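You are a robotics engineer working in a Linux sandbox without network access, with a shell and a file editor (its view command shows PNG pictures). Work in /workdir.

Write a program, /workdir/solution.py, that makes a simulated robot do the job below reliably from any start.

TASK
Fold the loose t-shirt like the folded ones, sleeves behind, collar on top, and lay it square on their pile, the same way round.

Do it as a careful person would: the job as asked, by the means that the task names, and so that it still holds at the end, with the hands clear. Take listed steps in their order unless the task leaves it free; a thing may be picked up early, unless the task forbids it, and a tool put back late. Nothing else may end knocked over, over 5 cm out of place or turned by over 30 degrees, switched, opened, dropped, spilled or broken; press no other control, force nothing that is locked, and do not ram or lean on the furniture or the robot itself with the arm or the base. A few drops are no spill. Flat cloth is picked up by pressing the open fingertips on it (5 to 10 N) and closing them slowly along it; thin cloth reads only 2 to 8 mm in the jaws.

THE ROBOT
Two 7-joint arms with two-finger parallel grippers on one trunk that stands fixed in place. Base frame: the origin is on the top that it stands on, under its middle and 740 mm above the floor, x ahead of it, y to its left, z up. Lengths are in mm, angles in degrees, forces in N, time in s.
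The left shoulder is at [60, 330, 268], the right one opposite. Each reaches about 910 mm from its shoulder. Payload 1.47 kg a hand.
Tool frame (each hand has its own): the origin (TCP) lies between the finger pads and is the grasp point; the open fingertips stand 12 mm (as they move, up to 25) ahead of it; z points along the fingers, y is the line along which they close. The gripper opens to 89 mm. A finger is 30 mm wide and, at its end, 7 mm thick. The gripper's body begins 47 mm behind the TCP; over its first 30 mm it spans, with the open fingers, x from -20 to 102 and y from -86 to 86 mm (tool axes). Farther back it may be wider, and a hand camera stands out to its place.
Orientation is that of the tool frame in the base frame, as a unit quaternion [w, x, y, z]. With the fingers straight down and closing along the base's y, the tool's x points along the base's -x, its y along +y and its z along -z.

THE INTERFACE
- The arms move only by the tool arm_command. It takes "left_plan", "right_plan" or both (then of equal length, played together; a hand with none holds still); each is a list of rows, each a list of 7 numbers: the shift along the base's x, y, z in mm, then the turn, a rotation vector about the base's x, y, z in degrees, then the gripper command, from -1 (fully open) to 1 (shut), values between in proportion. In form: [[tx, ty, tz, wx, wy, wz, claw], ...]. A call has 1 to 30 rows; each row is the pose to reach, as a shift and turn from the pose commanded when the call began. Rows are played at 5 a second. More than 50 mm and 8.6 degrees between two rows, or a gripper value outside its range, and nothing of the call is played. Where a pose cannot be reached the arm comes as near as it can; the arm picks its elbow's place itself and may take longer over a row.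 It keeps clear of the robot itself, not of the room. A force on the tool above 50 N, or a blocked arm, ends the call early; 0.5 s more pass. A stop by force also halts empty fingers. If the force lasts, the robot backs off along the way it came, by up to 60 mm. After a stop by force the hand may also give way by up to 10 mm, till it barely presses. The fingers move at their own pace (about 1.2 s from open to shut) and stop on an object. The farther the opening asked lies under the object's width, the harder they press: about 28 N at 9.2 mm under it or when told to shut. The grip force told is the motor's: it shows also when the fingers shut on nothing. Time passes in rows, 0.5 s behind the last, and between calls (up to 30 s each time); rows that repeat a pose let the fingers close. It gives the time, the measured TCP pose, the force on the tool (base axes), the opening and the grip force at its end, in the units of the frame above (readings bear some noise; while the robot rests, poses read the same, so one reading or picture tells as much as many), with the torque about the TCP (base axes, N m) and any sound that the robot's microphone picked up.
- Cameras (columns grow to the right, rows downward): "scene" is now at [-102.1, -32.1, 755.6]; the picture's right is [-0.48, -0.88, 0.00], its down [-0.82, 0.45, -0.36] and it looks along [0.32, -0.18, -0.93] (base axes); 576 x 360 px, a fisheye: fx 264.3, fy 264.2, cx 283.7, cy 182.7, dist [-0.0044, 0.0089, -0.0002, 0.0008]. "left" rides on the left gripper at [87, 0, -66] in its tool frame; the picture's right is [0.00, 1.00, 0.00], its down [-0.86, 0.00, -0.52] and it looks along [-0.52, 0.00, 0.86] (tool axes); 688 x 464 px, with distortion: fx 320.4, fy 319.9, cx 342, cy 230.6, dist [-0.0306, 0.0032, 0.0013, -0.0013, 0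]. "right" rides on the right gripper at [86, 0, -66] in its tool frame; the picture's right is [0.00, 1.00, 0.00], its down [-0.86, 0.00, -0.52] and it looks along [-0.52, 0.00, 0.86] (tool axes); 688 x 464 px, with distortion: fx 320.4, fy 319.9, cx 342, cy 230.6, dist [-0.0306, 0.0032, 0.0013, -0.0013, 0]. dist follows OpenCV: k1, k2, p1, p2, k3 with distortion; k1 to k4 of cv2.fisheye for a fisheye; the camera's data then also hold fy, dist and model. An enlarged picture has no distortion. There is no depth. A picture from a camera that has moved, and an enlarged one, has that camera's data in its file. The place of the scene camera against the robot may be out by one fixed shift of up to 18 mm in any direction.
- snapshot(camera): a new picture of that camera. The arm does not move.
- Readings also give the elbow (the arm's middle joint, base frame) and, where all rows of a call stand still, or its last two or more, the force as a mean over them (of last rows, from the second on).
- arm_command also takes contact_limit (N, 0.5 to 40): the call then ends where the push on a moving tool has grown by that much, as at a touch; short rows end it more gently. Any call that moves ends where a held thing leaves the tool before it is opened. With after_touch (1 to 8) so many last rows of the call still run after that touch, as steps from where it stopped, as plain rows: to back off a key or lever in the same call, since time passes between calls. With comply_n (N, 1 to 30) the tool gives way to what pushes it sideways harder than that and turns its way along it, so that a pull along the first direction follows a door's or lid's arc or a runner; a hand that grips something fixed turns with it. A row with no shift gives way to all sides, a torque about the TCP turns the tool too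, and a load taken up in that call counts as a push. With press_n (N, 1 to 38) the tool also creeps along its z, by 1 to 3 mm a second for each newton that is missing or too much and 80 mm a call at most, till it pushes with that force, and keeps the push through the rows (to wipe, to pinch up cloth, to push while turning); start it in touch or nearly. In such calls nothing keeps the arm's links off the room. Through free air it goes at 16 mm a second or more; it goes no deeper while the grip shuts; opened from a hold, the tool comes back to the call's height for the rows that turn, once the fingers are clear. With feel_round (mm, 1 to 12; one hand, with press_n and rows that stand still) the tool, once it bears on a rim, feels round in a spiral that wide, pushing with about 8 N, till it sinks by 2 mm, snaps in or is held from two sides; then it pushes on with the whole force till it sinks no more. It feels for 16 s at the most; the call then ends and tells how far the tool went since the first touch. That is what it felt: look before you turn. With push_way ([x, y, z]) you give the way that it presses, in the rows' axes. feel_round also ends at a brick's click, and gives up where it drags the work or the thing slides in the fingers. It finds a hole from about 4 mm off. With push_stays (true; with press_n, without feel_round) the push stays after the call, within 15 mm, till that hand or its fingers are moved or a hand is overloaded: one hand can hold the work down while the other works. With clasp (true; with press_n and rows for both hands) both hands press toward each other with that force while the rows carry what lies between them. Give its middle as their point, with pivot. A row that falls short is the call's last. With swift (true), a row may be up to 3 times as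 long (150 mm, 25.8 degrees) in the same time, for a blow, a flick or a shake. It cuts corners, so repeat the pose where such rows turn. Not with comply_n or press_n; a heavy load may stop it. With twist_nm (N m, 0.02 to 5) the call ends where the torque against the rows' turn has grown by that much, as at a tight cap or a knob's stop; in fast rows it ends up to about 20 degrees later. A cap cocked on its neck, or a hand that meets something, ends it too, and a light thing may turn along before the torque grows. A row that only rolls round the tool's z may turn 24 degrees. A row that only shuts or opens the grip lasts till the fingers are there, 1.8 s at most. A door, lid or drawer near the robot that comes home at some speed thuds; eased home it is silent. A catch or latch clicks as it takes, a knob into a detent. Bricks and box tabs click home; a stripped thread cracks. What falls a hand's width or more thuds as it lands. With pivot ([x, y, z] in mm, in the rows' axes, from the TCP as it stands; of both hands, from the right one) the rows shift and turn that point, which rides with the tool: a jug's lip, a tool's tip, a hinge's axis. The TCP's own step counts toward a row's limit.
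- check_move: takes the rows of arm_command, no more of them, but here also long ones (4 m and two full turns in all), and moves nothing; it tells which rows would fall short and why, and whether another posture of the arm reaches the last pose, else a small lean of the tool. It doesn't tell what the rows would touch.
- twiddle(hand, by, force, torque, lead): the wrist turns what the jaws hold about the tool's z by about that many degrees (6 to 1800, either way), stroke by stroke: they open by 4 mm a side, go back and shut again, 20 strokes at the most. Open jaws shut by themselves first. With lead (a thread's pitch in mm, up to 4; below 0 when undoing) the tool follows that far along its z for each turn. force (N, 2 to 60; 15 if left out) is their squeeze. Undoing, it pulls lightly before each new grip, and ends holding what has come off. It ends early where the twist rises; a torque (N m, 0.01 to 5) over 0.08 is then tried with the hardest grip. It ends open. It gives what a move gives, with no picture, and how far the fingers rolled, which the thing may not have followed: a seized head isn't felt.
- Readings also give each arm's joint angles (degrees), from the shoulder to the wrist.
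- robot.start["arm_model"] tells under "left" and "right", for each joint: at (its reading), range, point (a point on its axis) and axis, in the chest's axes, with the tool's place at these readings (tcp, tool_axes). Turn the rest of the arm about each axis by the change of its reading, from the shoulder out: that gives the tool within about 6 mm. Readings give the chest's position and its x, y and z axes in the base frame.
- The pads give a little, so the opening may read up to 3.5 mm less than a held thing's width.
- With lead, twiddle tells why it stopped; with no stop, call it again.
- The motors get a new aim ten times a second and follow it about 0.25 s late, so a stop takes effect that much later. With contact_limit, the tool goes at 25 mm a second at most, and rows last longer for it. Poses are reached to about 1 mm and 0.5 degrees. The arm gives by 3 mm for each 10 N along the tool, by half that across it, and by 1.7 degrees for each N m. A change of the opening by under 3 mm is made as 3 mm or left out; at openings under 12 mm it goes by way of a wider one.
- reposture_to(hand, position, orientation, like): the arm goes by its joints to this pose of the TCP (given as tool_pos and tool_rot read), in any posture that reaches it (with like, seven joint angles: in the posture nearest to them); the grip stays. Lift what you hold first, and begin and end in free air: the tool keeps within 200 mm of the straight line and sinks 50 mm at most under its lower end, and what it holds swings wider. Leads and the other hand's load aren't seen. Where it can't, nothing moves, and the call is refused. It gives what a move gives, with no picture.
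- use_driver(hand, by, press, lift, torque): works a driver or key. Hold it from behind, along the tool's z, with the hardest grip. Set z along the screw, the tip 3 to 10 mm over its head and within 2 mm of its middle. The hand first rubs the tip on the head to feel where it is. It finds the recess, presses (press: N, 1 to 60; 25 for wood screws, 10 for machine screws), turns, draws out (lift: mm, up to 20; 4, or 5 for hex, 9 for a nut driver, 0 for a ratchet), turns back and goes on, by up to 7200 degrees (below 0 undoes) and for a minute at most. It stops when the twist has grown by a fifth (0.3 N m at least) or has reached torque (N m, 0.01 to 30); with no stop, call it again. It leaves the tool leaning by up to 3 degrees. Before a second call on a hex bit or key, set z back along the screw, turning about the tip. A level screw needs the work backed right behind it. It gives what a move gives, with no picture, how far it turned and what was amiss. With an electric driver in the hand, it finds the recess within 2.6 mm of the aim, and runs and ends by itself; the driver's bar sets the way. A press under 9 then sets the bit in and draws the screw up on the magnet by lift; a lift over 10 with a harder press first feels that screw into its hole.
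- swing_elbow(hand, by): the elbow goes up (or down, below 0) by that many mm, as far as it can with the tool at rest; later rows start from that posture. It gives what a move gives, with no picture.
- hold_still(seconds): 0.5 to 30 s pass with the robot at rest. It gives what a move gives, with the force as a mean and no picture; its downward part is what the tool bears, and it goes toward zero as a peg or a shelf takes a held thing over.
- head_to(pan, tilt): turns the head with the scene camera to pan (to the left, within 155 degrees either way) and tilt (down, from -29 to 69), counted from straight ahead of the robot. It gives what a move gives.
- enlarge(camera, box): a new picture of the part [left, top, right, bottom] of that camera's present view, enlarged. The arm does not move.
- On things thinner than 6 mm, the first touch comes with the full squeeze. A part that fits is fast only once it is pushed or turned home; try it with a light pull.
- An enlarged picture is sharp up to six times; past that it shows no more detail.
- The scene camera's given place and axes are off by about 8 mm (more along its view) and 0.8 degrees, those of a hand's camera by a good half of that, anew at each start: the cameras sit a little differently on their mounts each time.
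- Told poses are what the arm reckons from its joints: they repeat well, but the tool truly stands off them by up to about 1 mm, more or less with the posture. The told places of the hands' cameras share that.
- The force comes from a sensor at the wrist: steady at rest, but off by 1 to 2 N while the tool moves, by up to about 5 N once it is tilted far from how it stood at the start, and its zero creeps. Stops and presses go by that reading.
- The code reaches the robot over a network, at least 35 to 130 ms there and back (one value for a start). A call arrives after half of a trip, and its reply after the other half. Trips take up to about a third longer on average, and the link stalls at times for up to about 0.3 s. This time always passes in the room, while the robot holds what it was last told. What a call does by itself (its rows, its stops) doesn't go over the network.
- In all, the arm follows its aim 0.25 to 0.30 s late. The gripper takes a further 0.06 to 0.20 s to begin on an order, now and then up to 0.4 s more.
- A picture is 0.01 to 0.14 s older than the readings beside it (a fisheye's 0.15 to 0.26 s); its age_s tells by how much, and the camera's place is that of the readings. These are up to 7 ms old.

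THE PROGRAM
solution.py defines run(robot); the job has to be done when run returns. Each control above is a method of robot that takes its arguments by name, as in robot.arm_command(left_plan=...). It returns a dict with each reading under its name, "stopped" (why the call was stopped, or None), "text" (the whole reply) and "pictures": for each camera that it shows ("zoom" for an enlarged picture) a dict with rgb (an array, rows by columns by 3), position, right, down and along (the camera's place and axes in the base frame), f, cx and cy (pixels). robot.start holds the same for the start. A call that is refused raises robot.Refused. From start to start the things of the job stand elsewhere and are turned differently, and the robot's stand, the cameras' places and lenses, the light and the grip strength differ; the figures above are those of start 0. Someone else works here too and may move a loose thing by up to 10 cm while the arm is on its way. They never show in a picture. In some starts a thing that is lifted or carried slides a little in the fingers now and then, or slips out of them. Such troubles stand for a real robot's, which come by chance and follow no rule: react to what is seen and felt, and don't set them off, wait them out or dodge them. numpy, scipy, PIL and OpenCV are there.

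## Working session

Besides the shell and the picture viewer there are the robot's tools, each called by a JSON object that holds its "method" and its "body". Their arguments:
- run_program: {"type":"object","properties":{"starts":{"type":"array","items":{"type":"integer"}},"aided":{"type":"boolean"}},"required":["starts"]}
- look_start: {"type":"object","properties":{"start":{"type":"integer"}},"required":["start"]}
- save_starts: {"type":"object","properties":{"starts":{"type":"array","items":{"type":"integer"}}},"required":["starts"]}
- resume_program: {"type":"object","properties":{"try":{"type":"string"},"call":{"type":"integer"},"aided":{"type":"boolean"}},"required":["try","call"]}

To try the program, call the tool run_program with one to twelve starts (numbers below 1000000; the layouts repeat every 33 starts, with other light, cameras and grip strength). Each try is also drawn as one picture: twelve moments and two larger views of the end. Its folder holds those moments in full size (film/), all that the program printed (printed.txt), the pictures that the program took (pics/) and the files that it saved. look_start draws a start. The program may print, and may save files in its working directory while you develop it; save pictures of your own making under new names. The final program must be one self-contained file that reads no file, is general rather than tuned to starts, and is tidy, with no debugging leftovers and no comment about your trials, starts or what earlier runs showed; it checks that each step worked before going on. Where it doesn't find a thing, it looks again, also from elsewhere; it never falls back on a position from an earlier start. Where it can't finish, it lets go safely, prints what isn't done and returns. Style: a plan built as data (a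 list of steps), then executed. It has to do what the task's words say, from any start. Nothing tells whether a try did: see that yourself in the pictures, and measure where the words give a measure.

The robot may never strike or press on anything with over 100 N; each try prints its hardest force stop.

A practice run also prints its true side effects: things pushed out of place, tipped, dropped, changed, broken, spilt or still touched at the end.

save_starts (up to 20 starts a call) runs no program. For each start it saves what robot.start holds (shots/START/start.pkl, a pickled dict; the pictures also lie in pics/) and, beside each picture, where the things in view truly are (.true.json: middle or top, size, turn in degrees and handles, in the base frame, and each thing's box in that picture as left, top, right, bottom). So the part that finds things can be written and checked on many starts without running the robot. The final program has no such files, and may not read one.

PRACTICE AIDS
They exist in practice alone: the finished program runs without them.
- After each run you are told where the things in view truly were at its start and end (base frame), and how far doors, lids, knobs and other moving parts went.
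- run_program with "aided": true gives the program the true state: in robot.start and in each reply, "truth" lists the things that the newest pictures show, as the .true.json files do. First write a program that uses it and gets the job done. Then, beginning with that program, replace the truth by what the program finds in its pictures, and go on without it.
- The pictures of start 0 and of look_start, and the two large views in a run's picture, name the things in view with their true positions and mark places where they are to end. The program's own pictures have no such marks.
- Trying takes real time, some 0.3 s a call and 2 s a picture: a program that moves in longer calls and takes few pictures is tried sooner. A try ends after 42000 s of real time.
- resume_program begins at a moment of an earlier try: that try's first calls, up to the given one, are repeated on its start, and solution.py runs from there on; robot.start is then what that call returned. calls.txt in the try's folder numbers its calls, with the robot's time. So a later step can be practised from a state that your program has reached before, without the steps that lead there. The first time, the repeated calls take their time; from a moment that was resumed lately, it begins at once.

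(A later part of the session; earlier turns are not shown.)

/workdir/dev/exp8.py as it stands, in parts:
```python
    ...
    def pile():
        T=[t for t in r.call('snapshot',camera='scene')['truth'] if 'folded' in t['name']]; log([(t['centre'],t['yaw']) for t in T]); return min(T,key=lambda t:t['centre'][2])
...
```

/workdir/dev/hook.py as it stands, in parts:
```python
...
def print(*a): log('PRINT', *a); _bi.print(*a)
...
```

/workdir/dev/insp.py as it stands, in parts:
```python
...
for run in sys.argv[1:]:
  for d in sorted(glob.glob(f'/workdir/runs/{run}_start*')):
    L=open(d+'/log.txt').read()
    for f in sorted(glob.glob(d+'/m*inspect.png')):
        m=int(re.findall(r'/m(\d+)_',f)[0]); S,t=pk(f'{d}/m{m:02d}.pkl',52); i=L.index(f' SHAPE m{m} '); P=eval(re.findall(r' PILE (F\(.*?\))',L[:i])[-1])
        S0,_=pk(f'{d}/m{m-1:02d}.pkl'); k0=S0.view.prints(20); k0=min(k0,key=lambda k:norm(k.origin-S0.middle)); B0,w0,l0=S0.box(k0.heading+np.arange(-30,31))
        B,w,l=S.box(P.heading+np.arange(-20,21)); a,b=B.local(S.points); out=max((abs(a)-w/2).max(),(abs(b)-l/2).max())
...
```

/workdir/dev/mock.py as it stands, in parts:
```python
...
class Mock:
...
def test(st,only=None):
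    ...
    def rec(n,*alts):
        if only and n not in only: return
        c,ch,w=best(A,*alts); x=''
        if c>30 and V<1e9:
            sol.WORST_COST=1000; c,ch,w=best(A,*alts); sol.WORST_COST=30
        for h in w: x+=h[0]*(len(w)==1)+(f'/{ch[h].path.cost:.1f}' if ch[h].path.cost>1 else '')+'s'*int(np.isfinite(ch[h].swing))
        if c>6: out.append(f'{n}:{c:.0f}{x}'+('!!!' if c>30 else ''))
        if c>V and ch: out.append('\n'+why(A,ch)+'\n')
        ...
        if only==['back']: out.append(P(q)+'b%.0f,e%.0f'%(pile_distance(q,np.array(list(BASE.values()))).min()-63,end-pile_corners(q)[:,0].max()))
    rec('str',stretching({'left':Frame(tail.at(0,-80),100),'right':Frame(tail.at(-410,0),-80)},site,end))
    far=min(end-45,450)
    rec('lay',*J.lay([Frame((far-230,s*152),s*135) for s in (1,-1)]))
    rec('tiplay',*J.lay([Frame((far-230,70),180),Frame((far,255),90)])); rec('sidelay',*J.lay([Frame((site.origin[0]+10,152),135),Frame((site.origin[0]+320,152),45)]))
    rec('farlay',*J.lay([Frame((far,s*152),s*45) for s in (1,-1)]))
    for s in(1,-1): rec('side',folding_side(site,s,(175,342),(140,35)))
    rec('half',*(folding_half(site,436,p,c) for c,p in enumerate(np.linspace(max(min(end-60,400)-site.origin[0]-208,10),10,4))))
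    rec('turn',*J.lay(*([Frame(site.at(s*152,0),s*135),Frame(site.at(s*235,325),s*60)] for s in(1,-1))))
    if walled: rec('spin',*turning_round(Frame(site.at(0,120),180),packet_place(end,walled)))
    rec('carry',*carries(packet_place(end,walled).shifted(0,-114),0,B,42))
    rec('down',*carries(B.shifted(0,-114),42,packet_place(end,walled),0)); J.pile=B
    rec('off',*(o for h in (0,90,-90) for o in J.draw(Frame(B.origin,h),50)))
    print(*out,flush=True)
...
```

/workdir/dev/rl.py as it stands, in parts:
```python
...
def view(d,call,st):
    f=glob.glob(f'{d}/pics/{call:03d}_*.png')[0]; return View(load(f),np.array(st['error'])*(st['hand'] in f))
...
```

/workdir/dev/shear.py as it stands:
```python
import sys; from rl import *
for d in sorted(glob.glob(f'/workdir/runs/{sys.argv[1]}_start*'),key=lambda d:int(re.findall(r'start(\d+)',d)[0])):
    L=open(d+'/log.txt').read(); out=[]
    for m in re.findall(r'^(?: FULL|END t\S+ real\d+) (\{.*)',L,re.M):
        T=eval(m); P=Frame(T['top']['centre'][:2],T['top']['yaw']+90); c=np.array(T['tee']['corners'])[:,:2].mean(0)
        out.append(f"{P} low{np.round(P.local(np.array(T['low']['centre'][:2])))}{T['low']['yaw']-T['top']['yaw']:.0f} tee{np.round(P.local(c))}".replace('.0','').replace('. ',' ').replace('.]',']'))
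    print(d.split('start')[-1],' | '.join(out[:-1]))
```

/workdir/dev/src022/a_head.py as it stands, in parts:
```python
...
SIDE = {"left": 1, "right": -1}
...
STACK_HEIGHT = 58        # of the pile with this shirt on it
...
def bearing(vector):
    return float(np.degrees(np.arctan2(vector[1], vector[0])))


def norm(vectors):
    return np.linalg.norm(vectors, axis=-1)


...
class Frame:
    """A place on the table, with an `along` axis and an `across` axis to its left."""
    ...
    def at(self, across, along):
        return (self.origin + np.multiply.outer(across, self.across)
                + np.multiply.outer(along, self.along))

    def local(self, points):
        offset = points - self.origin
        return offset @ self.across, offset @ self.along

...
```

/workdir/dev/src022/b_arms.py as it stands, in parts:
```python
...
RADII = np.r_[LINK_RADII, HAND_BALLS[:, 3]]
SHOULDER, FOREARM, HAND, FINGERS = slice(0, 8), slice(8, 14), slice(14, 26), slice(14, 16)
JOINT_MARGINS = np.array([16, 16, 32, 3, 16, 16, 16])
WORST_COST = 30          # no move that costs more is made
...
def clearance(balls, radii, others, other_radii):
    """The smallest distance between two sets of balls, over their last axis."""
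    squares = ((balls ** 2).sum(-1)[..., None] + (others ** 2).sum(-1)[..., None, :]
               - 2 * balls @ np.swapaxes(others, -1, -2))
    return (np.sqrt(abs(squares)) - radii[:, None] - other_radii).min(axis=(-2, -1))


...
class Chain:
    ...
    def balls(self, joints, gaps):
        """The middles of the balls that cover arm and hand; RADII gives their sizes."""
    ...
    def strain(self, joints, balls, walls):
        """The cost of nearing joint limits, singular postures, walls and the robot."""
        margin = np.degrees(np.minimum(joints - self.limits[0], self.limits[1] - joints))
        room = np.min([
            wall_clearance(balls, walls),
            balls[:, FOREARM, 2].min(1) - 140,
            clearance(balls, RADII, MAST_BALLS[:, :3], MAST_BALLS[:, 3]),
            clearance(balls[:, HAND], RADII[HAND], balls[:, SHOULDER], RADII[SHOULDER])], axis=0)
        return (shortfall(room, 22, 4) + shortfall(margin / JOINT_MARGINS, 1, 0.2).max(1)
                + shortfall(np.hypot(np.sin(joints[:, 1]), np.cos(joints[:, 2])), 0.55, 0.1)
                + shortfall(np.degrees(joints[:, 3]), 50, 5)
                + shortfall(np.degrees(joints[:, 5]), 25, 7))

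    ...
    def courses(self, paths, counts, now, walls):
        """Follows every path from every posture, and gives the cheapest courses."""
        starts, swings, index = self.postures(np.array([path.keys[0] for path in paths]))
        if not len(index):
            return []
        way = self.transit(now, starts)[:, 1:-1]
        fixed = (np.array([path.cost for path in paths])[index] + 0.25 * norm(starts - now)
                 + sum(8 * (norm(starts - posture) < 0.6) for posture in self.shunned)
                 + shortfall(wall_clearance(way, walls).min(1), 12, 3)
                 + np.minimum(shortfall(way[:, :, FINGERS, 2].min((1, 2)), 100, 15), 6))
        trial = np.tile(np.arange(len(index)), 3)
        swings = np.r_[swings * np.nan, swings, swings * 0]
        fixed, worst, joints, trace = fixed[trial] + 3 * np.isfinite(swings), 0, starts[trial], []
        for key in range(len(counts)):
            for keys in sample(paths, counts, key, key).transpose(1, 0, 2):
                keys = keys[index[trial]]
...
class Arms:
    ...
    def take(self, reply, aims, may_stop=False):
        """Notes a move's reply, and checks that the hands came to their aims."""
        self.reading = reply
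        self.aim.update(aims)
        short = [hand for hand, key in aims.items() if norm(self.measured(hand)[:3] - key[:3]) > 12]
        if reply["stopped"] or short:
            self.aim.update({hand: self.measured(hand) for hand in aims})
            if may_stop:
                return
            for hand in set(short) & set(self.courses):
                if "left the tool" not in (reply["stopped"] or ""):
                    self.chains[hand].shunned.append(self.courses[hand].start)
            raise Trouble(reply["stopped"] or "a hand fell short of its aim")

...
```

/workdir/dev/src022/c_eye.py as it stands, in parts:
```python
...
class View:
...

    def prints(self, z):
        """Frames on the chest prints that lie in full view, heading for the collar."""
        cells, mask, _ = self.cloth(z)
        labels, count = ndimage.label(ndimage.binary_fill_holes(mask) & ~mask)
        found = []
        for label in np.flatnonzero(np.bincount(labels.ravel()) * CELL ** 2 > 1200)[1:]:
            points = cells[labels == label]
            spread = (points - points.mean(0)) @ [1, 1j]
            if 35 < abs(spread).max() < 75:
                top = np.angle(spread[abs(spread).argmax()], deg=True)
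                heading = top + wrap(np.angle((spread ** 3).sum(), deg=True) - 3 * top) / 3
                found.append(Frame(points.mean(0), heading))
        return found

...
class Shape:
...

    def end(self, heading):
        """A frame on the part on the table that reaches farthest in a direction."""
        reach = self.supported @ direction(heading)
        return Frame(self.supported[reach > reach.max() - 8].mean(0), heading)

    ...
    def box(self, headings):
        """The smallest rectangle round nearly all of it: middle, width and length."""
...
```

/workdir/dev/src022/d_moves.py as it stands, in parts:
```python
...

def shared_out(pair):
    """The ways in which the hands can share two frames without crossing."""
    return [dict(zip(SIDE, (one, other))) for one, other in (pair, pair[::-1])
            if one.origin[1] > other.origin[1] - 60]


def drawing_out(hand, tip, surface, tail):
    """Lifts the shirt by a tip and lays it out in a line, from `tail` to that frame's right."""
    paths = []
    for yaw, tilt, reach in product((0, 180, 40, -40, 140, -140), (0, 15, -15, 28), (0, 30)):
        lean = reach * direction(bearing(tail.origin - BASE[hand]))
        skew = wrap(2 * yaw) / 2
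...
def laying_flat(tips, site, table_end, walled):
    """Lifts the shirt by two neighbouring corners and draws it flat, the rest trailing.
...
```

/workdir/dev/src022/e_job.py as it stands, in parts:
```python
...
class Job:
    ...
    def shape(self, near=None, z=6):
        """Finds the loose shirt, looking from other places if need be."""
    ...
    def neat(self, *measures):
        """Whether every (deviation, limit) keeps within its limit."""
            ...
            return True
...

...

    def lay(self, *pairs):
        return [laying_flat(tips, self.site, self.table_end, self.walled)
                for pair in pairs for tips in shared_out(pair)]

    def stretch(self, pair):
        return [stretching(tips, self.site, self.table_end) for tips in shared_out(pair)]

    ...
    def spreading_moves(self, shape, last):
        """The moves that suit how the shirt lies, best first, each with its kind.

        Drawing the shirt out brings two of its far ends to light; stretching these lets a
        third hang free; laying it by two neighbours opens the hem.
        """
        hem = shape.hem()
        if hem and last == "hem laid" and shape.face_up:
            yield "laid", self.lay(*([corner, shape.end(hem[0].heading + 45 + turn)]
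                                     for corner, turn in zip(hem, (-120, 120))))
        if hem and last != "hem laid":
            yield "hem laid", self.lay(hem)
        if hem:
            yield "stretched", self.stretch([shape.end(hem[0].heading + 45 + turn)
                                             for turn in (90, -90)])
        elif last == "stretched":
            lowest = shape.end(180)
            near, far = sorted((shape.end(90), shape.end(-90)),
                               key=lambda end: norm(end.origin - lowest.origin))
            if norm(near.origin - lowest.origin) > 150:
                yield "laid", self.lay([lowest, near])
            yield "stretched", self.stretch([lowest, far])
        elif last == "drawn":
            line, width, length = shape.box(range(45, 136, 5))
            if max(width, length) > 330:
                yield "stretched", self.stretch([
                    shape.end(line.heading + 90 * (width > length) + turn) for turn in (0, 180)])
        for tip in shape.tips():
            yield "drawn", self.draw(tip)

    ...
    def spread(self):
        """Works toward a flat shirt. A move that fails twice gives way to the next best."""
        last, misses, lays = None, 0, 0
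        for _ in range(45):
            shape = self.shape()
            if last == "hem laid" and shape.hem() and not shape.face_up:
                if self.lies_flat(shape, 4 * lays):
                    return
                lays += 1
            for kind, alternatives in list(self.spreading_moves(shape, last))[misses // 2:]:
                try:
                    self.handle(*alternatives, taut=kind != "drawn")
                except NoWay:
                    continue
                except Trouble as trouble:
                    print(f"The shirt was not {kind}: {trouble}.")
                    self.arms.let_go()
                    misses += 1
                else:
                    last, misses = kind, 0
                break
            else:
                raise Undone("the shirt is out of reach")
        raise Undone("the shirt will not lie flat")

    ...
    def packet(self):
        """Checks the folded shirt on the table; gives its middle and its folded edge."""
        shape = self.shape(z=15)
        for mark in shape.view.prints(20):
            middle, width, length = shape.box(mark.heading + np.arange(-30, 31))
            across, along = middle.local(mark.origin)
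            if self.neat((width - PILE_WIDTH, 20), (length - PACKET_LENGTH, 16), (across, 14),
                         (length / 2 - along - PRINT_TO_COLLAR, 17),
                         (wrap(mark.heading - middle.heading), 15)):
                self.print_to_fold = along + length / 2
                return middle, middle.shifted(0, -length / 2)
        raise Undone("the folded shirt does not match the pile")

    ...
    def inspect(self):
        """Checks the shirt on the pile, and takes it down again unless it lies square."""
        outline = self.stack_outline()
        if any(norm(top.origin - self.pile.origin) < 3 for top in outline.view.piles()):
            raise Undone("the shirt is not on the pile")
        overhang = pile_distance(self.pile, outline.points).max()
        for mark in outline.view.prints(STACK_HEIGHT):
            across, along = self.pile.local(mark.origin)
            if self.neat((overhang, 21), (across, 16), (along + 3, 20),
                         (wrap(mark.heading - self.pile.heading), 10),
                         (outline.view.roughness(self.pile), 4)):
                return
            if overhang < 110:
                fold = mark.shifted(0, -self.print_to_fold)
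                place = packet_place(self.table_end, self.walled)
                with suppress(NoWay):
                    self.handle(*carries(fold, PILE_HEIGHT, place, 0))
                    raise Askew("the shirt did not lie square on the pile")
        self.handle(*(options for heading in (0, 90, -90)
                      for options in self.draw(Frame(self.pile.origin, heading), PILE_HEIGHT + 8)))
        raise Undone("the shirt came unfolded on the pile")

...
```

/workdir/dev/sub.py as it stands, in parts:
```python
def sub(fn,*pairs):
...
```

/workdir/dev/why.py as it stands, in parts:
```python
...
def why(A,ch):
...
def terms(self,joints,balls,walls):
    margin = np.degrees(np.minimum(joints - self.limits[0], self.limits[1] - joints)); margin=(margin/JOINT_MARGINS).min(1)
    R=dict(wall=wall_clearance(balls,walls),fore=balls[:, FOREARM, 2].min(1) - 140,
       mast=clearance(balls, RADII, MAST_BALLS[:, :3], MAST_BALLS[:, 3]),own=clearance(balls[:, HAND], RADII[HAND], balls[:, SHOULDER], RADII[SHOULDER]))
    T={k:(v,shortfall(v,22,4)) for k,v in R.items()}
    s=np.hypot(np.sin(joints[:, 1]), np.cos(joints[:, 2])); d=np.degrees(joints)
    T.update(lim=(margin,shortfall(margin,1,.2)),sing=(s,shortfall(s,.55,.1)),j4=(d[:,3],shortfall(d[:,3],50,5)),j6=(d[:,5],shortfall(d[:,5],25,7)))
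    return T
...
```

```bash
cd /workdir/dev; for s in 142 152 144; do echo == $s; awk '/ plan /{p=$0; n=0; delete a} /^  #/{a[n++]=$0} /fell short/{print p; for(i=0;i<n;i++) if(i==3||i==4||i>=n-1) print a[i]}' ../runs/022_start$s/log.txt | sed 's/ r[0-9]* t[0-9.]*//' | cut -c1-200 | head -9; done; sed -i 's/^\(.*\)$/\1/' why.py; python3 shear.py 022
```

```text
== 142
 plan _run_code spread cost 2.9 l:pc0.0,swnan,k[128, 146, 130, 42, 0, 0] r:pc0.0,swnan,k[399, 142, 130, -48, 0, 0]
  #141 arm_ l[128,147,78] F[-0.6,-0.5,-0.2] g45.1 q[55,-50,24,181,24,50,96] r[398,142,76] F[-0.4,-0.8,-0.6] g45.6 q[26,36,34,99,-25,52,118] 
  #142 arm_ l[128,147,73] F[0.0,-0.2,-0.1] g45.1 q[55,-49,24,181,24,48,96] r[398,142,51] F[-0.3,-0.7,-0.3] g45.6 q[27,39,33,100,-27,49,119] 
  #147 arm_ l[128,147,73] F[-0.2,-0.1,0.2] g45.1 q[55,-49,24,181,24,48,96] r[398,142,39] F[0.0,-0.5,-0.1] g45.6 q[27,40,32,100,-27,48,120] 
 plan _run_code spread cost 2.4 l:pc0.0,swnan,k[126, 142, 130, 237, 0, 0] r:pc0.0,swnan,k[134, -135, 130, -48, 0, 0]
  #438 arm_ l[125,142,77] F[-0.5,-0.4,-0.1] g44.9 q[-93,48,156,180,-24,48,-37] r[134,-136,77] F[-0.1,-0.5,-0.3] g44.4 q[-91,46,151,178,-28,48,136] 
  #439 arm_ l[125,142,76] F[-0.6,0.1,0.0] g44.9 q[-94,48,156,180,-24,48,-37] r[134,-135,51] F[-0.1,-0.3,-0.4] g44.4 q[-95,36,154,180,-26,36,133] 
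  #449 arm_ l[126,142,65] F[-1.0,-0.1,0.1] g44.9 q[-96,44,158,181,-22,43,-39] r[134,-134,28] F[-0.5,-0.8,2.5] g44.4 q[-98,26,158,180,-23,25,131] 
 plan _run_code spread cost 3.2 l:pc0.0,swnan,k[113, 142, 130, 225, 0, 0] r:pc0.0,swnan,k[121, -138, 130, -225, 0, 0]
== 152
 plan _run_code spread cost 3.7 l:pc0.0,swnan,k[94, 124, 130, 42, 0, 0] r:pc0.0,swnan,k[84, -138, 130, -228, 0, 0]
  #315 arm_ l[94,125,77] F[0.4,-0.3,0.4] g45.3 q[104,-47,-34,178,-33,49,144] r[84,-138,86] F[0.2,-0.3,1.0] g44.9 q[-82,53,156,180,-24,53,-34] 
  #316 arm_ l[94,124,51] F[0.3,-0.2,0.1] g45.3 q[105,-39,-38,179,-37,39,146] r[84,-138,86] F[0.4,-0.2,1.1] g44.9 q[-82,54,156,180,-24,53,-34] 
  #324 arm_ l[94,124,31] F[0.1,-0.3,-0.1] g45.3 q[105,-30,-39,179,-39,30,146] r[84,-138,79] F[0.2,-0.3,1.0] g44.9 q[-84,51,158,181,-22,50,-35] 
== 144
 plan _run_code spread cost 7.9 l:pc0.0,swnan,k[175, 118, 130, 54, 0, 0] r:pc0.0,swnan,k[213, -161, 130, -216, 0, 0]
  #50 arm_ l[175,118,78] F[0.6,0.1,0.3] g45.2 q[71,-32,-13,173,-10,39,122] r[213,-160,77] F[0.2,-0.7,0.6] g45.2 q[-66,98,105,168,-76,101,-42] 
  #51 arm_ l[175,118,51] F[0.4,0.3,0.5] g45.2 q[71,-24,-13,174,-10,30,122] r[213,-160,76] F[0.0,-0.5,0.5] g45.2 q[-66,98,105,168,-77,101,-42] 
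  #58 arm_ l[175,118,34] F[0.3,0.3,0.2] g45.2 q[71,-19,-13,174,-10,25,122] r[214,-161,71] F[0.0,-0.5,0.3] g45.2 q[-64,110,102,168,-82,112,-40] 
 plan _run_code spread cost 1.6 l:pc0.0,swnan,k[174, 118, 130, 54, 0, 0] r:pc0.0,swnan,k[214, -161, 130, -36, 0, 0]
  #67 arm_ l[174,119,77] F[-0.3,0.3,0.1] g45.2 q[50,-32,15,173,13,39,107] r[214,-161,77] F[0.0,-0.7,0.6] g45.2 q[-67,95,105,168,-76,98,137] 
  #68 arm_ l[174,118,51] F[0.3,0.0,0.2] g45.2 q[50,-25,16,174,14,30,107] r[214,-161,77] F[0.2,-0.4,0.4] g45.2 q[-67,95,106,168,-76,98,137] 
  #76 arm_ l[174,118,32] F[0.1,0.0,0.2] g45.2 q[49,-19,17,175,14,24,107] r[214,-161,69] F[0.2,-0.4,0.2] g45.2 q[-63,114,102,168,-84,116,140] 
134 
137 F(315,-343,-4) low[-0 -2]-2 tee[ 3 18] | F(314,-343,-4) low[-0 -1]-2 tee[  1 -10] | F(314,-343,-4) low[-0 -1]-2 tee[  1 -10] | F(316,-293,-2) low[-0 -2]-2 tee[  2 -11] | F(294,-290,-3) low[-2  1]-1 tee[  1 -11]
141 
142 
143 F(313,353,-171) low[9 1]-3 tee[-2  1] | F(313,353,-171) low[9 1]-3 tee[-2  1] | F(324,281,-170) low[8 1]-2 tee[-1  1] | F(283,279,-172) low[6 1]-2 tee[-2 -0]
144 
146 
148 
149 F(318,350,170) low[-1 -2]-2 tee[3 5] | F(318,350,170) low[-1 -2]-2 tee[3 5] | F(298,235,172) low[-4 -2]-2 tee[4 6]
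151 
152 F(305,374,171) low[-3  1]-3 tee[ 5 -5] | F(305,374,171) low[-3  1]-3 tee[ 5 -5] | F(322,491,171) low[-3  1]-2 tee[ 5 -5] | F(228,504,171) low[-3  2]-2 tee[ 6 -5]
154 
```

```bash
cd /workdir/dev; grep -H NEAT ../runs/022_start{137,143,149,152,151}/log.txt | sed 's/.*start//; s/.log.txt//' ; for s in 137 143 149 152; do ls ../runs/022_start$s/m*inspect.png ../runs/022_start$s/m*stack.png 2>/dev/null; done; cat zoom.py
```

```text
137: NEAT True [-6.5  1.9  4.9  7.9 -1. ] 1
137: NEAT True [-6.5  1.9  4.9  7.9 -1. ] 1
137: NEAT False [  -6.6    3.1 -365.8  128.8    2. ] 1.08
137: NEAT True [-6.4  3.   4.6  7.5 -1. ] 1.08
137: NEAT False [  -6.6    3.1 -365.8  128.8    2. ] 1.1600000000000001
137: NEAT True [-6.4  3.   4.6  7.5 -1. ] 1.1600000000000001
137: NEAT False [26.   5.9 28.1  4.   2.8] 1.2400000000000002
137: NEAT False [  12.4    1.1 -355.3  117.6    1. ] 1.3200000000000003
137: NEAT True [12.5  0.9  7.1  5.8  4. ] 1.3200000000000003
137: NEAT False [  12.4    1.1 -355.3  117.6    1. ] 1.4000000000000004
137: NEAT True [12.5  0.9  7.1  5.8  4. ] 1.4000000000000004
137: NEAT True [ 21.3   6.4 -12.6   4.1   2.9] 1.4000000000000004
143: NEAT True [-13.3   0.7  -2.7  -5.5   1. ] 1
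143: NEAT True [-13.3   0.7  -2.7  -5.5   1. ] 1
143: NEAT True [-13.3   0.7  -2.7  -5.5   1. ] 1
143: NEAT True [20.4 -5.9  8.6  2.1  2. ] 1
149: NEAT True [-5.4  1.4 -5.3 -5.1  0. ] 1
149: NEAT True [-5.4  1.4 -5.3 -5.1  0. ] 1
149: NEAT True [-5.4  1.4 -5.3 -5.1  0. ] 1
149: NEAT False [  -1.5  -55.7 -332.8   11.2   -9. ] 1.08
149: NEAT True [ -5.8  -5.5   2.1 -12.8  -4. ] 1.08
149: NEAT True [ -5.8  -5.5   2.1 -12.8  -4. ] 1.08
149: NEAT True [ -5.8  -5.5   2.1 -12.8  -4. ] 1.08
149: NEAT True [8.6 3.1 8.  2.2 1.9] 1.08
152: NEAT True [-3.4  6.2 -2.5 -2.  -1. ] 1
152: NEAT True [-3.4  6.2 -2.5 -2.  -1. ] 1
152: NEAT True [-3.2  6.7 -2.4 -2.2 -1. ] 1
152: NEAT True [-4.6  1.6 -2.3 -4.5  1. ] 1
152: NEAT True [-4.6  1.6 -2.3 -4.5  1. ] 1
152: NEAT True [-4.6  1.6 -2.3 -4.5  1. ] 1
152: NEAT True [13.9  6.  -1.3  4.7  2.2] 1
151: NEAT True [ -6.6 -10.6  -7.7   0.5   1. ] 1
../runs/022_start137/m10_138_inspect.png
../runs/022_start137/m12_170_inspect.png
../runs/022_start143/m18_277_inspect.png
../runs/022_start149/m08_136_stack.png
../runs/022_start149/m19_290_inspect.png
../runs/022_start152/m08_116_stack.png
../runs/022_start152/m09_136_stack.png
../runs/022_start152/m27_400_inspect.png
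"""zoom.py run cell items... : item = start:map (negative from the end) or start:p (last picture of the pile), '/' starts a row"""
import sys; from rl import *; import sol
run=sys.argv[1]; cell=float(sys.argv[2]); rows=[[]]
for it in sys.argv[3:]:
    if it=='/': rows.append([]); continue
    s,m=it.split(':'); r=run
    if '_' in s: r,s=s.split('_')
    d=f'/workdir/runs/{r}_start{s}'; half=160
    try:
        if m[0]=='p':
            st=[eval(l[7:],dict(np=np,F=F,array=np.array)) for l in open(d+'/log.txt') if l.startswith(' STATE')][-1]
            V=View(load(sorted(glob.glob(d+'/pics/*t.png'))[-int(m[1:] or 1)]),np.array(st['error'])); z=65; mid=V.position[:2]
        else:
            fs=sorted(glob.glob(d+'/m*.pkl')); S,t=pk(fs[int(m)-(int(m)>0)]); V=S.view; z=15; mid=S.middle
            if np.ptp(S.points[:,0])>330: mid=mid+(90,0)
        sol.CELL=cell; c,col=V.colours(mid,half,z); sol.CELL=2
        red=np.median(col[...,0][col[...,0]>1.6*col[...,1]]); im=np.clip(col[::-1,::-1,::-1]*185/red,0,255).astype(np.uint8).copy()
    except Exception as e: print(it,repr(e)); n=len(np.arange(-half,half,cell)); im=np.zeros((n,n,3),np.uint8)
    cv2.putText(im,it,(2,12),0,.4,(0,0,0),3); cv2.putText(im,it,(2,12),0,.4,(0,255,255),1); rows[-1].append(im)
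n=max(map(len,rows)); cv2.imwrite('/workdir/view/a.png',np.vstack([np.hstack(r+[r[0]*0]*(n-len(r))) for r in rows]))
```

```bash
cd /workdir/dev; python3 zoom.py 022 0.8 137:10 137:11 137:12 143:17 / 143:18 149:19 152:27 151:8; python3 - <<'E'
import re,glob,collections,numpy as np
D=collections.defaultdict(list)
for f in glob.glob('/workdir/runs/02[12]_start*/log.txt'):
    cur=None
    for l in open(f):
        if l.startswith(' plan'):
            if cur: D[cur].append(m)
            cur=l.split()[2]; m=0
        for q in re.findall(r'q(\[.*?\])',l): m=max(m,eval(q)[3])
for k,v in D.items(): print(k,len(v),sorted(collections.Counter(x for x in v if x>=173).items()))
E
```

```text
look 755 [(174, 4), (175, 3)]
slide 28 [(173, 3), (174, 1), (175, 1), (176, 1), (178, 4), (180, 1)]
spread 307 [(174, 1), (175, 1), (176, 2), (177, 6), (178, 4), (179, 2), (180, 2), (181, 7)]
fold_side 48 []
fold_half 24 [(178, 1)]
stack 21 []
restore_pile 32 []
park 22 []
inspect 1 [(178, 1)]
```

View /workdir/view/a.png

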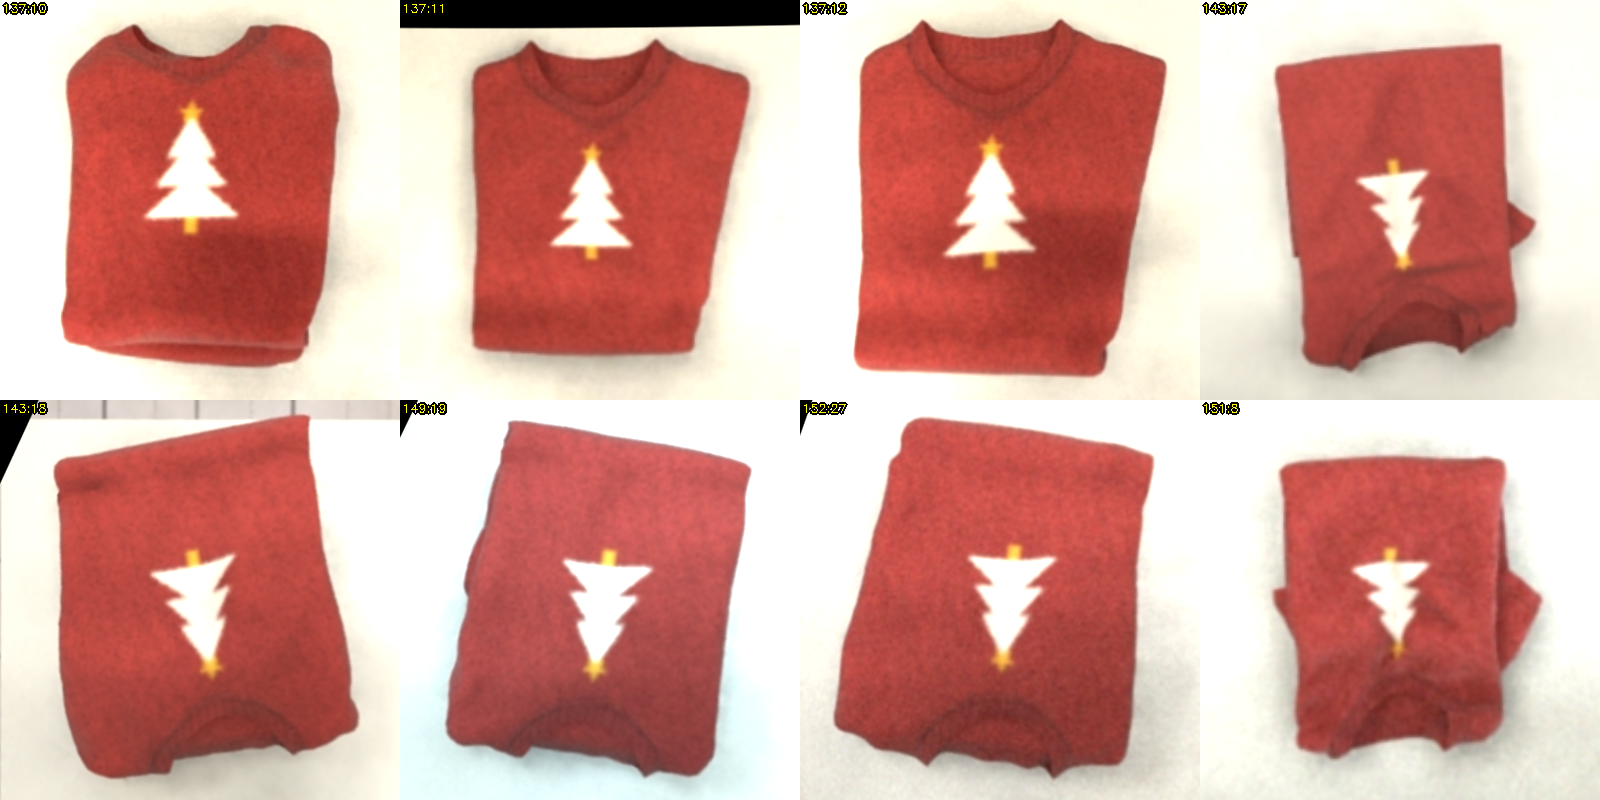

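```bash
cd /workdir/dev; cat fin.py; python3 fin.py 021; python3 fin.py 022 | egrep '137|143|149|152'; tail -1 ../runs/022_start143/log.txt
```

```text
"""fin.py run starts: the shirt's true box against the top of the pile, from aided logs"""
import sys; from rl import *
for d in sorted(glob.glob(f'/workdir/runs/{sys.argv[1]}_start*'),key=lambda d:int(re.findall(r'start(\d+)',d)[0])):
    L=open(d+'/log.txt').read(); m=re.search(r'^END.*?(\{.*)',L,re.M)
    if not m: continue
    T=eval(m[1]); t=T['tee']; P=Frame(T['top']['centre'][:2],T['top']['yaw']+90)
    if norm(P.origin-t['centre'][:2])>80: continue
    c=np.array(t['corners']); a,l=P.local(c[:,:2]); e=norm(c[1:3,:2]-c[:2,:2]); k=re.findall(r'plan \S+ stack cost.*',L)
    print(d.split('start')[-1],'size',np.sort(e).round(),'across',np.sort(a).round(),'along',np.sort(l).round(),'neck',np.round(P.local(np.array(t['neck'][:2]))),t['neck'][2],'top',t['top_z'],re.findall(r'pc[\d.]+',k[-1]) if k else '')
if len(sys.argv)>2: print(T)
99 size [200. 234.] across [-97. -89.  86. 102.] along [-114. -111.  106.  123.] neck [  7. 120.] 32.0 top 76.0 ['pc1.6', 'pc3.3']
102 size [193. 228.] across [-90. -86.  94. 103.] along [-114. -113.  100.  115.] neck [ 15. 113.] 43.0 top 76.0 ['pc1.6', 'pc3.3']
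104 size [189. 234.] across [-89. -81.  90. 100.] along [-119. -116.  108.  116.] neck [  4. 116.] 39.0 top 75.0 ['pc1.2', 'pc1.2']
105 size [187. 233.] across [-86. -85.  90. 102.] along [-117. -112.  111.  121.] neck [ 11. 121.] 28.0 top 75.0 ['pc0.8', 'pc2.5']
106 size [172. 224.] across [-85. -79.  87.  92.] along [-123. -111.   93.  113.] neck [ 14. 101.] 43.0 top 79.0 ['pc2.5', 'pc0.8']
107 size [192. 226.] across [-100.  -83.   91.   92.] along [-122. -119.   92.  107.] neck [  8. 105.] 43.0 top 74.0 ['pc1.2', 'pc1.2']
112 size [185. 204.] across [-96. -90.  86.  89.] along [-112. -109.   92.  105.] neck [ -3. 107.] 43.0 top 81.0 ['pc1.6', 'pc2.9']
117 size [197. 203.] across [-92. -77.  94. 104.] along [-119. -113.   82.   90.] neck [17. 96.] 43.0 top 76.0 ['pc0.4', 'pc2.2']
120 size [188. 213.] across [-98. -93.  90.  91.] along [-116. -116.   89.   97.] neck [ 6. 94.] 43.0 top 81.0 ['pc3.4', 'pc1.6']
122 size [194. 224.] across [-98. -83.  92.  95.] along [-118. -118.   96.  106.] neck [  8. 108.] 43.0 top 78.0 ['pc1.9', 'pc1.2']
128 size [178. 223.] across [-89. -87.  89.  95.] along [-112. -107.  111.  111.] neck [ -8. 118.] 38.0 top 78.0 ['pc1.6', 'pc3.3']
129 size [199. 212.] across [-95. -93.  92. 103.] along [-115. -111.   92.  101.] neck [  8. 106.] 43.0 top 76.0 ['pc2.7', 'pc4.5']
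137 size [215. 225.] across [-113.  -79.   94.  102.] along [-126. -119.   98.  103.] neck [ 16. 112.] 43.0 top 77.0 ['pc1.2', 'pc1.2']
143 size [205. 216.] across [-108.  -85.   89.   96.] along [-109. -106.  105.  109.] neck [ -3. 119.] 32.0 top 79.0 ['pc3.1', 'pc3.3']
149 size [180. 224.] across [-86. -82.  90.  93.] along [-111. -105.  119.  120.] neck [  7. 120.] 27.0 top 76.0 ['pc0.8', 'pc3.4']
152 size [212. 224.] across [-101.  -80.   93.  111.] along [-118. -116.  105.  108.] neck [ 16. 121.] 36.0 top 76.0 ['pc0.8', 'pc2.5']
END t686.0 real6228 {'tee': {'name': 'embroidered red t-shirt', 'centre': [284.0, 283.0, 55.0], 'corners': [[376.0, 378.0, 60.0], [160.0, 371.0, 36.0], [192.0, 169.0, 47.0], [403.0, 206.0, 73.0]], 'top_z': 79.0, 'own_corners': [[253.0, 250.0, 48.0], [225.0, 329.0, 48.0], [214.0, 304.0, 43.0], [233.0, 230.0, 43.0]], 'lies_open': 0.31, 'neck': [165.0, 265.0, 32.0]}, 'top': {'name': 'folded red t-shirt', 'centre': [283.0, 279.0, 31.0], 'size': [189.0, 229.0, 21.0], 'yaw': 98.0, 'tilt': 0, 'foot_top_z': [21.0, 42.0]}, 'low': {'name': 'folded red t-shirt', 'centre': [283.0, 273.0, 10.0], 'size': [189.0, 229.0, 21.0], 'yaw': 96.0, 'tilt': 0, 'foot_top_z': [-2.0, 22.0]}}
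```

```bash
cd /workdir/dev; cat > stick.py <<'E'
import sys; from rl import *
for run in sys.argv[1:]:
  for d in sorted(glob.glob(f'/workdir/runs/{run}_start*')):
    L=open(d+'/log.txt').read()
    for f in sorted(glob.glob(d+'/m*inspect.png')):
        m=int(re.findall(r'/m(\d+)_',f)[0]); S,t=pk(f'{d}/m{m:02d}.pkl',50); i=L.index(f' SHAPE m{m} '); P=eval(re.findall(r' PILE (F\(.*?\))',L[:i])[-1])
        S0,_=pk(f'{d}/m{m-1:02d}.pkl'); k0=S0.view.prints(20); k0=min(k0,key=lambda k:norm(k.origin-S0.middle)); o=[]
        for s,h in ((S0,k0.heading),(S,P.heading)):
            B,w,l=s.box(h+np.arange(-20,21)); a,b=B.local(s.points); o.append('%.0fx%.0f sides %3.0f %3.0f collar %3.0f fold %3.0f'%(w,l,a.max()-w/2,-a.min()-w/2,b.max()-l/2,-b.min()-l/2))
        a,b=P.local(S.points)
        print(d[14:].replace('start',''),*o,'pile',np.round([a.max()-94.5,-a.min()-94.5,b.max()-114.5,-b.min()-114.5]),sep=' | ')
E
python3 stick.py 020 021 022
```

```text
020_2 | 184x226 sides   8   5 collar   8 fold   3 | 193x229 sides   8   7 collar  11 fold   1 | pile | [12.  7.  2. 10.]
021_102 | 185x230 sides  17   5 collar  12 fold   3 | 194x237 sides   4   2 collar  10 fold   1 | pile | [ 7.  5.  7. 12.]
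021_104 | 174x242 sides   7  15 collar  10 fold   2 | 186x243 sides   5   5 collar   8 fold   1 | pile | [ 4.  4. 12. 12.]
021_105 | 179x246 sides   2   2 collar  12 fold   1 | 190x242 sides   3   1 collar   9 fold   2 | pile | [ 3.  2. 13. 12.]
021_106 | 190x229 sides  16  12 collar  11 fold   4 | 182x239 sides   4   3 collar  10 fold   3 | pile | [ 3. -3.  6. 17.]
021_107 | 181x223 sides   6   7 collar  12 fold   2 | 198x240 sides   4   6 collar  12 fold   1 | pile | [ 5. 15.  7. 17.]
021_112 | 176x226 sides   8   4 collar  11 fold   3 | 188x230 sides   5   2 collar   9 fold   1 | pile | [0. 6. 2. 9.]
021_117 | 175x211 sides   3   9 collar   7 fold   1 | 190x225 sides   7   4 collar  11 fold   1 | pile | [ 9.  3. -4. 12.]
021_120 | 188x214 sides  15   2 collar   9 fold   3 | 197x227 sides   6   5 collar  10 fold   3 | pile | [ 6. 15. -5. 16.]
021_122 | 177x232 sides   8   3 collar  14 fold   3 | 195x238 sides   4   5 collar  14 fold   3 | pile | [ 5. 11. 10. 16.]
021_128 | 185x237 sides  16  17 collar   8 fold   3 | 184x241 sides  10   7 collar   5 fold   3 | pile | [ 3.  5.  6. 12.]
021_129 | 178x224 sides   8  10 collar  14 fold   2 | 193x234 sides   6   4 collar   7 fold   2 | pile | [ 9.  6.  3. 12.]
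021_99 | 182x249 sides  11  16 collar  13 fold   2 | 195x242 sides   8   5 collar   7 fold   1 | pile | [ 8. 11. 14.  8.]
022_137 | 183x240 sides   9  14 collar  13 fold   3 | 189x238 sides   6   4 collar  10 fold   3 | pile | [ 6.  4. 26. -5.]
022_137 | 201x238 sides   9  10 collar  13 fold   4 | 205x248 sides   7   9 collar  13 fold   5 | pile | [11. 21. 12. 21.]
022_143 | 176x238 sides  17   3 collar  11 fold   1 | 199x236 sides   6   6 collar   7 fold   5 | pile | [ 0. 20.  9.  5.]
022_149 | 183x231 sides  18  10 collar  13 fold   3 | 189x234 sides   7   5 collar   7 fold   1 | pile | [5. 5. 9. 3.]
022_152 | 184x239 sides  14   3 collar  13 fold   2 | 203x241 sides   7   6 collar   9 fold   2 | pile | [13. 14. 10. 13.]
```

```bash
cd /workdir/dev; cat > t.py <<'E'
from sub import sub
sub('src/d_moves.py',
('''def shared_out(pair):
    """The ways in which the hands can share two frames without crossing."""
    return [dict(zip(SIDE, (one, other))) for one, other in (pair, pair[::-1])
            if one.origin[1] > other.origin[1] - 60]
''','''def shared_out(pair):
    """The ways in which the hands can share two frames without crossing by much."""
    return [dict(zip(SIDE, (one, other))) for one, other in (pair, pair[::-1])
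            if one.origin[1] > other.origin[1] - 110]


def turns_over(tips, middle):
    """Whether a shirt that lies round `middle` turns over as it is laid flat by these tips."""
    line = Frame(tips["right"].origin, bearing(tips["left"].origin - tips["right"].origin))
    return line.local(middle)[0] > 0
'''))
sub('src/e_job.py',
('    def lay(self, *pairs):','    def stretch(','''    def lay(self, *pairs, over=None):
        """Ways to lay the shirt by one of these pairs; `over` says whether it is to turn over."""
        return [laying_flat(tips, self.site, self.table_end, self.walled)
                for pair in pairs for tips in shared_out(pair)
                if over is None or turns_over(tips, self.seen.middle) == over]

'''),
('        hem = shape.hem()\n        if hem and last ==','        elif last == "stretched":','''        hem = shape.hem()
        if hem:
            down = hem[0].heading + 45
            sides = [[corner, shape.end(down + turn)] for corner, turn in zip(hem, (-120, 120))]
            for wanted in (True, False):
                if last != "hem laid":
                    yield "hem laid", self.lay(hem, over=wanted == shape.face_up)
                if shape.face_up and (wanted or last == "hem laid"):
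                    yield "laid", self.lay(*sides, over=wanted)
            yield "stretched", self.stretch([shape.end(down + turn) for turn in (90, -90)])
'''),
('''third hang free; laying it by two neighbours opens the hem.
''','''third hang free; laying it by two neighbours opens the hem. If it then lies face up,
        it is turned over as it is laid by its hem or by one side.
'''),
('''            for kind, alternatives in list(self.spreading_moves(shape, last))[misses // 2:]:
''','''            moves = [move for move in self.spreading_moves(shape, last) if move[1]]
            for kind, alternatives in moves[misses // 2:]:
'''),
('''        for mark in shape.view.prints(20):
            middle,''','''        for mark in shape.prints(20):
            middle,'''),
('''            if self.neat((overhang, 21), (across, 16), (along + 3, 20),
''','''            if self.neat((overhang, 22), (stray, 14), (across, 16), (along + 3, 20),
'''),
('''        for mark in outline.view.prints(STACK_HEIGHT):
''','''        middle, width, _ = outline.box(self.pile.heading + np.arange(-20, 21))
        stray = abs(middle.local(outline.points)[0]).max() - width / 2
        for mark in outline.view.prints(STACK_HEIGHT):
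'''))
sub('src/c_eye.py',
('''    def end(self, heading):''','''    def prints(self, z):
        return [mark for mark in self.view.prints(z) if norm(mark.origin - self.middle) < 110]

    def end(self, heading):'''))
sub('src/b_arms.py',
('''SHOULDER, FOREARM, HAND, FINGERS = slice(0, 8), slice(8, 14), slice(14, 26), slice(14, 16)
JOINT_MARGINS = np.array([16, 16, 32, 3, 16, 16, 16])''','''SHOULDER, FOREARM, WRIST = slice(0, 8), slice(8, 14), slice(11, 14)
HAND, FINGERS = slice(14, 26), slice(14, 16)
JOINT_MARGINS = np.array([16, 16, 32, 6, 16, 16, 16])'''),
('''            clearance(balls[:, HAND], RADII[HAND], balls[:, SHOULDER], RADII[SHOULDER])], axis=0)''',
'''            clearance(balls[:, WRIST], RADII[WRIST], balls[:, :6], RADII[:6]) - 13,
            clearance(balls[:, HAND], RADII[HAND], balls[:, SHOULDER], RADII[SHOULDER])], axis=0)'''),
('''(norm(starts - posture) < 0.6)''','''(norm((starts - posture)[:, :6]) < 0.6)'''),
('''            if may_stop:
                return''','''            if may_stop and reply["stopped"]:
                return'''))
sub('dev/why.py',("mast=clearance(","wrist=clearance(balls[:, WRIST], RADII[WRIST], balls[:, :6], RADII[:6]) - 13,mast=clearance("))
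sub('dev/mock.py',("    rec('turn',","    if walled: rec('spin'","""    class S: middle=site.at(0,220)
    J.seen=S; sd=[[Frame(site.at(s*152,0),s*135),Frame(site.at(s*215,345),s*60)] for s in(1,-1)]
    rec('flip',*J.lay(*sd,over=True)); rec('turn',*J.lay(*sd,over=False))
    for s in (1,-1):
        hem=[Frame(site.at(s*160,15),s*125),Frame(site.at(s*205,305),s*35)]
        rec('hflip',*J.lay(hem,over=True)); rec('hturn',*J.lay(hem,over=False)); rec('fflip',*J.lay([hem[1],Frame((min(end-25,site.origin[0]+440),-s*100),-s*40)],over=True))
"""))
E
python3 t.py; grep -n "may_stop" ../src/b_arms.py; grep -h STOP ../runs/02[12]_start*/log.txt | sed 's/.*STOP//; s/[0-9.]\+/N/g' | sort | uniq -c | sort -rn | head; time bash all.sh
```

```text
277:    def take(self, reply, aims, may_stop=False):
284:            if may_stop and reply["stopped"]:
302:            self.take(self.robot.arm_command(**plans, **limits), aims, may_stop=bool(limits))
     19  stopped in row N (right hand): the force on the tool changed by as much as was asked; the commanded pose now lies on the
     19  stopped in row N (left hand): the force on the tool changed by as much as was asked; the commanded pose now lies on the 
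     19  stopped in row N (left hand): the force on the tool changed by as much as was asked; the commanded pose now lies on the
     16  stopped in row N (right hand): the force on the tool changed by as much as was asked; the commanded pose now lies on th
Still running in the background as job /tmp/bash_jobs.1000/cca146793aa1 (pid 3820).
```

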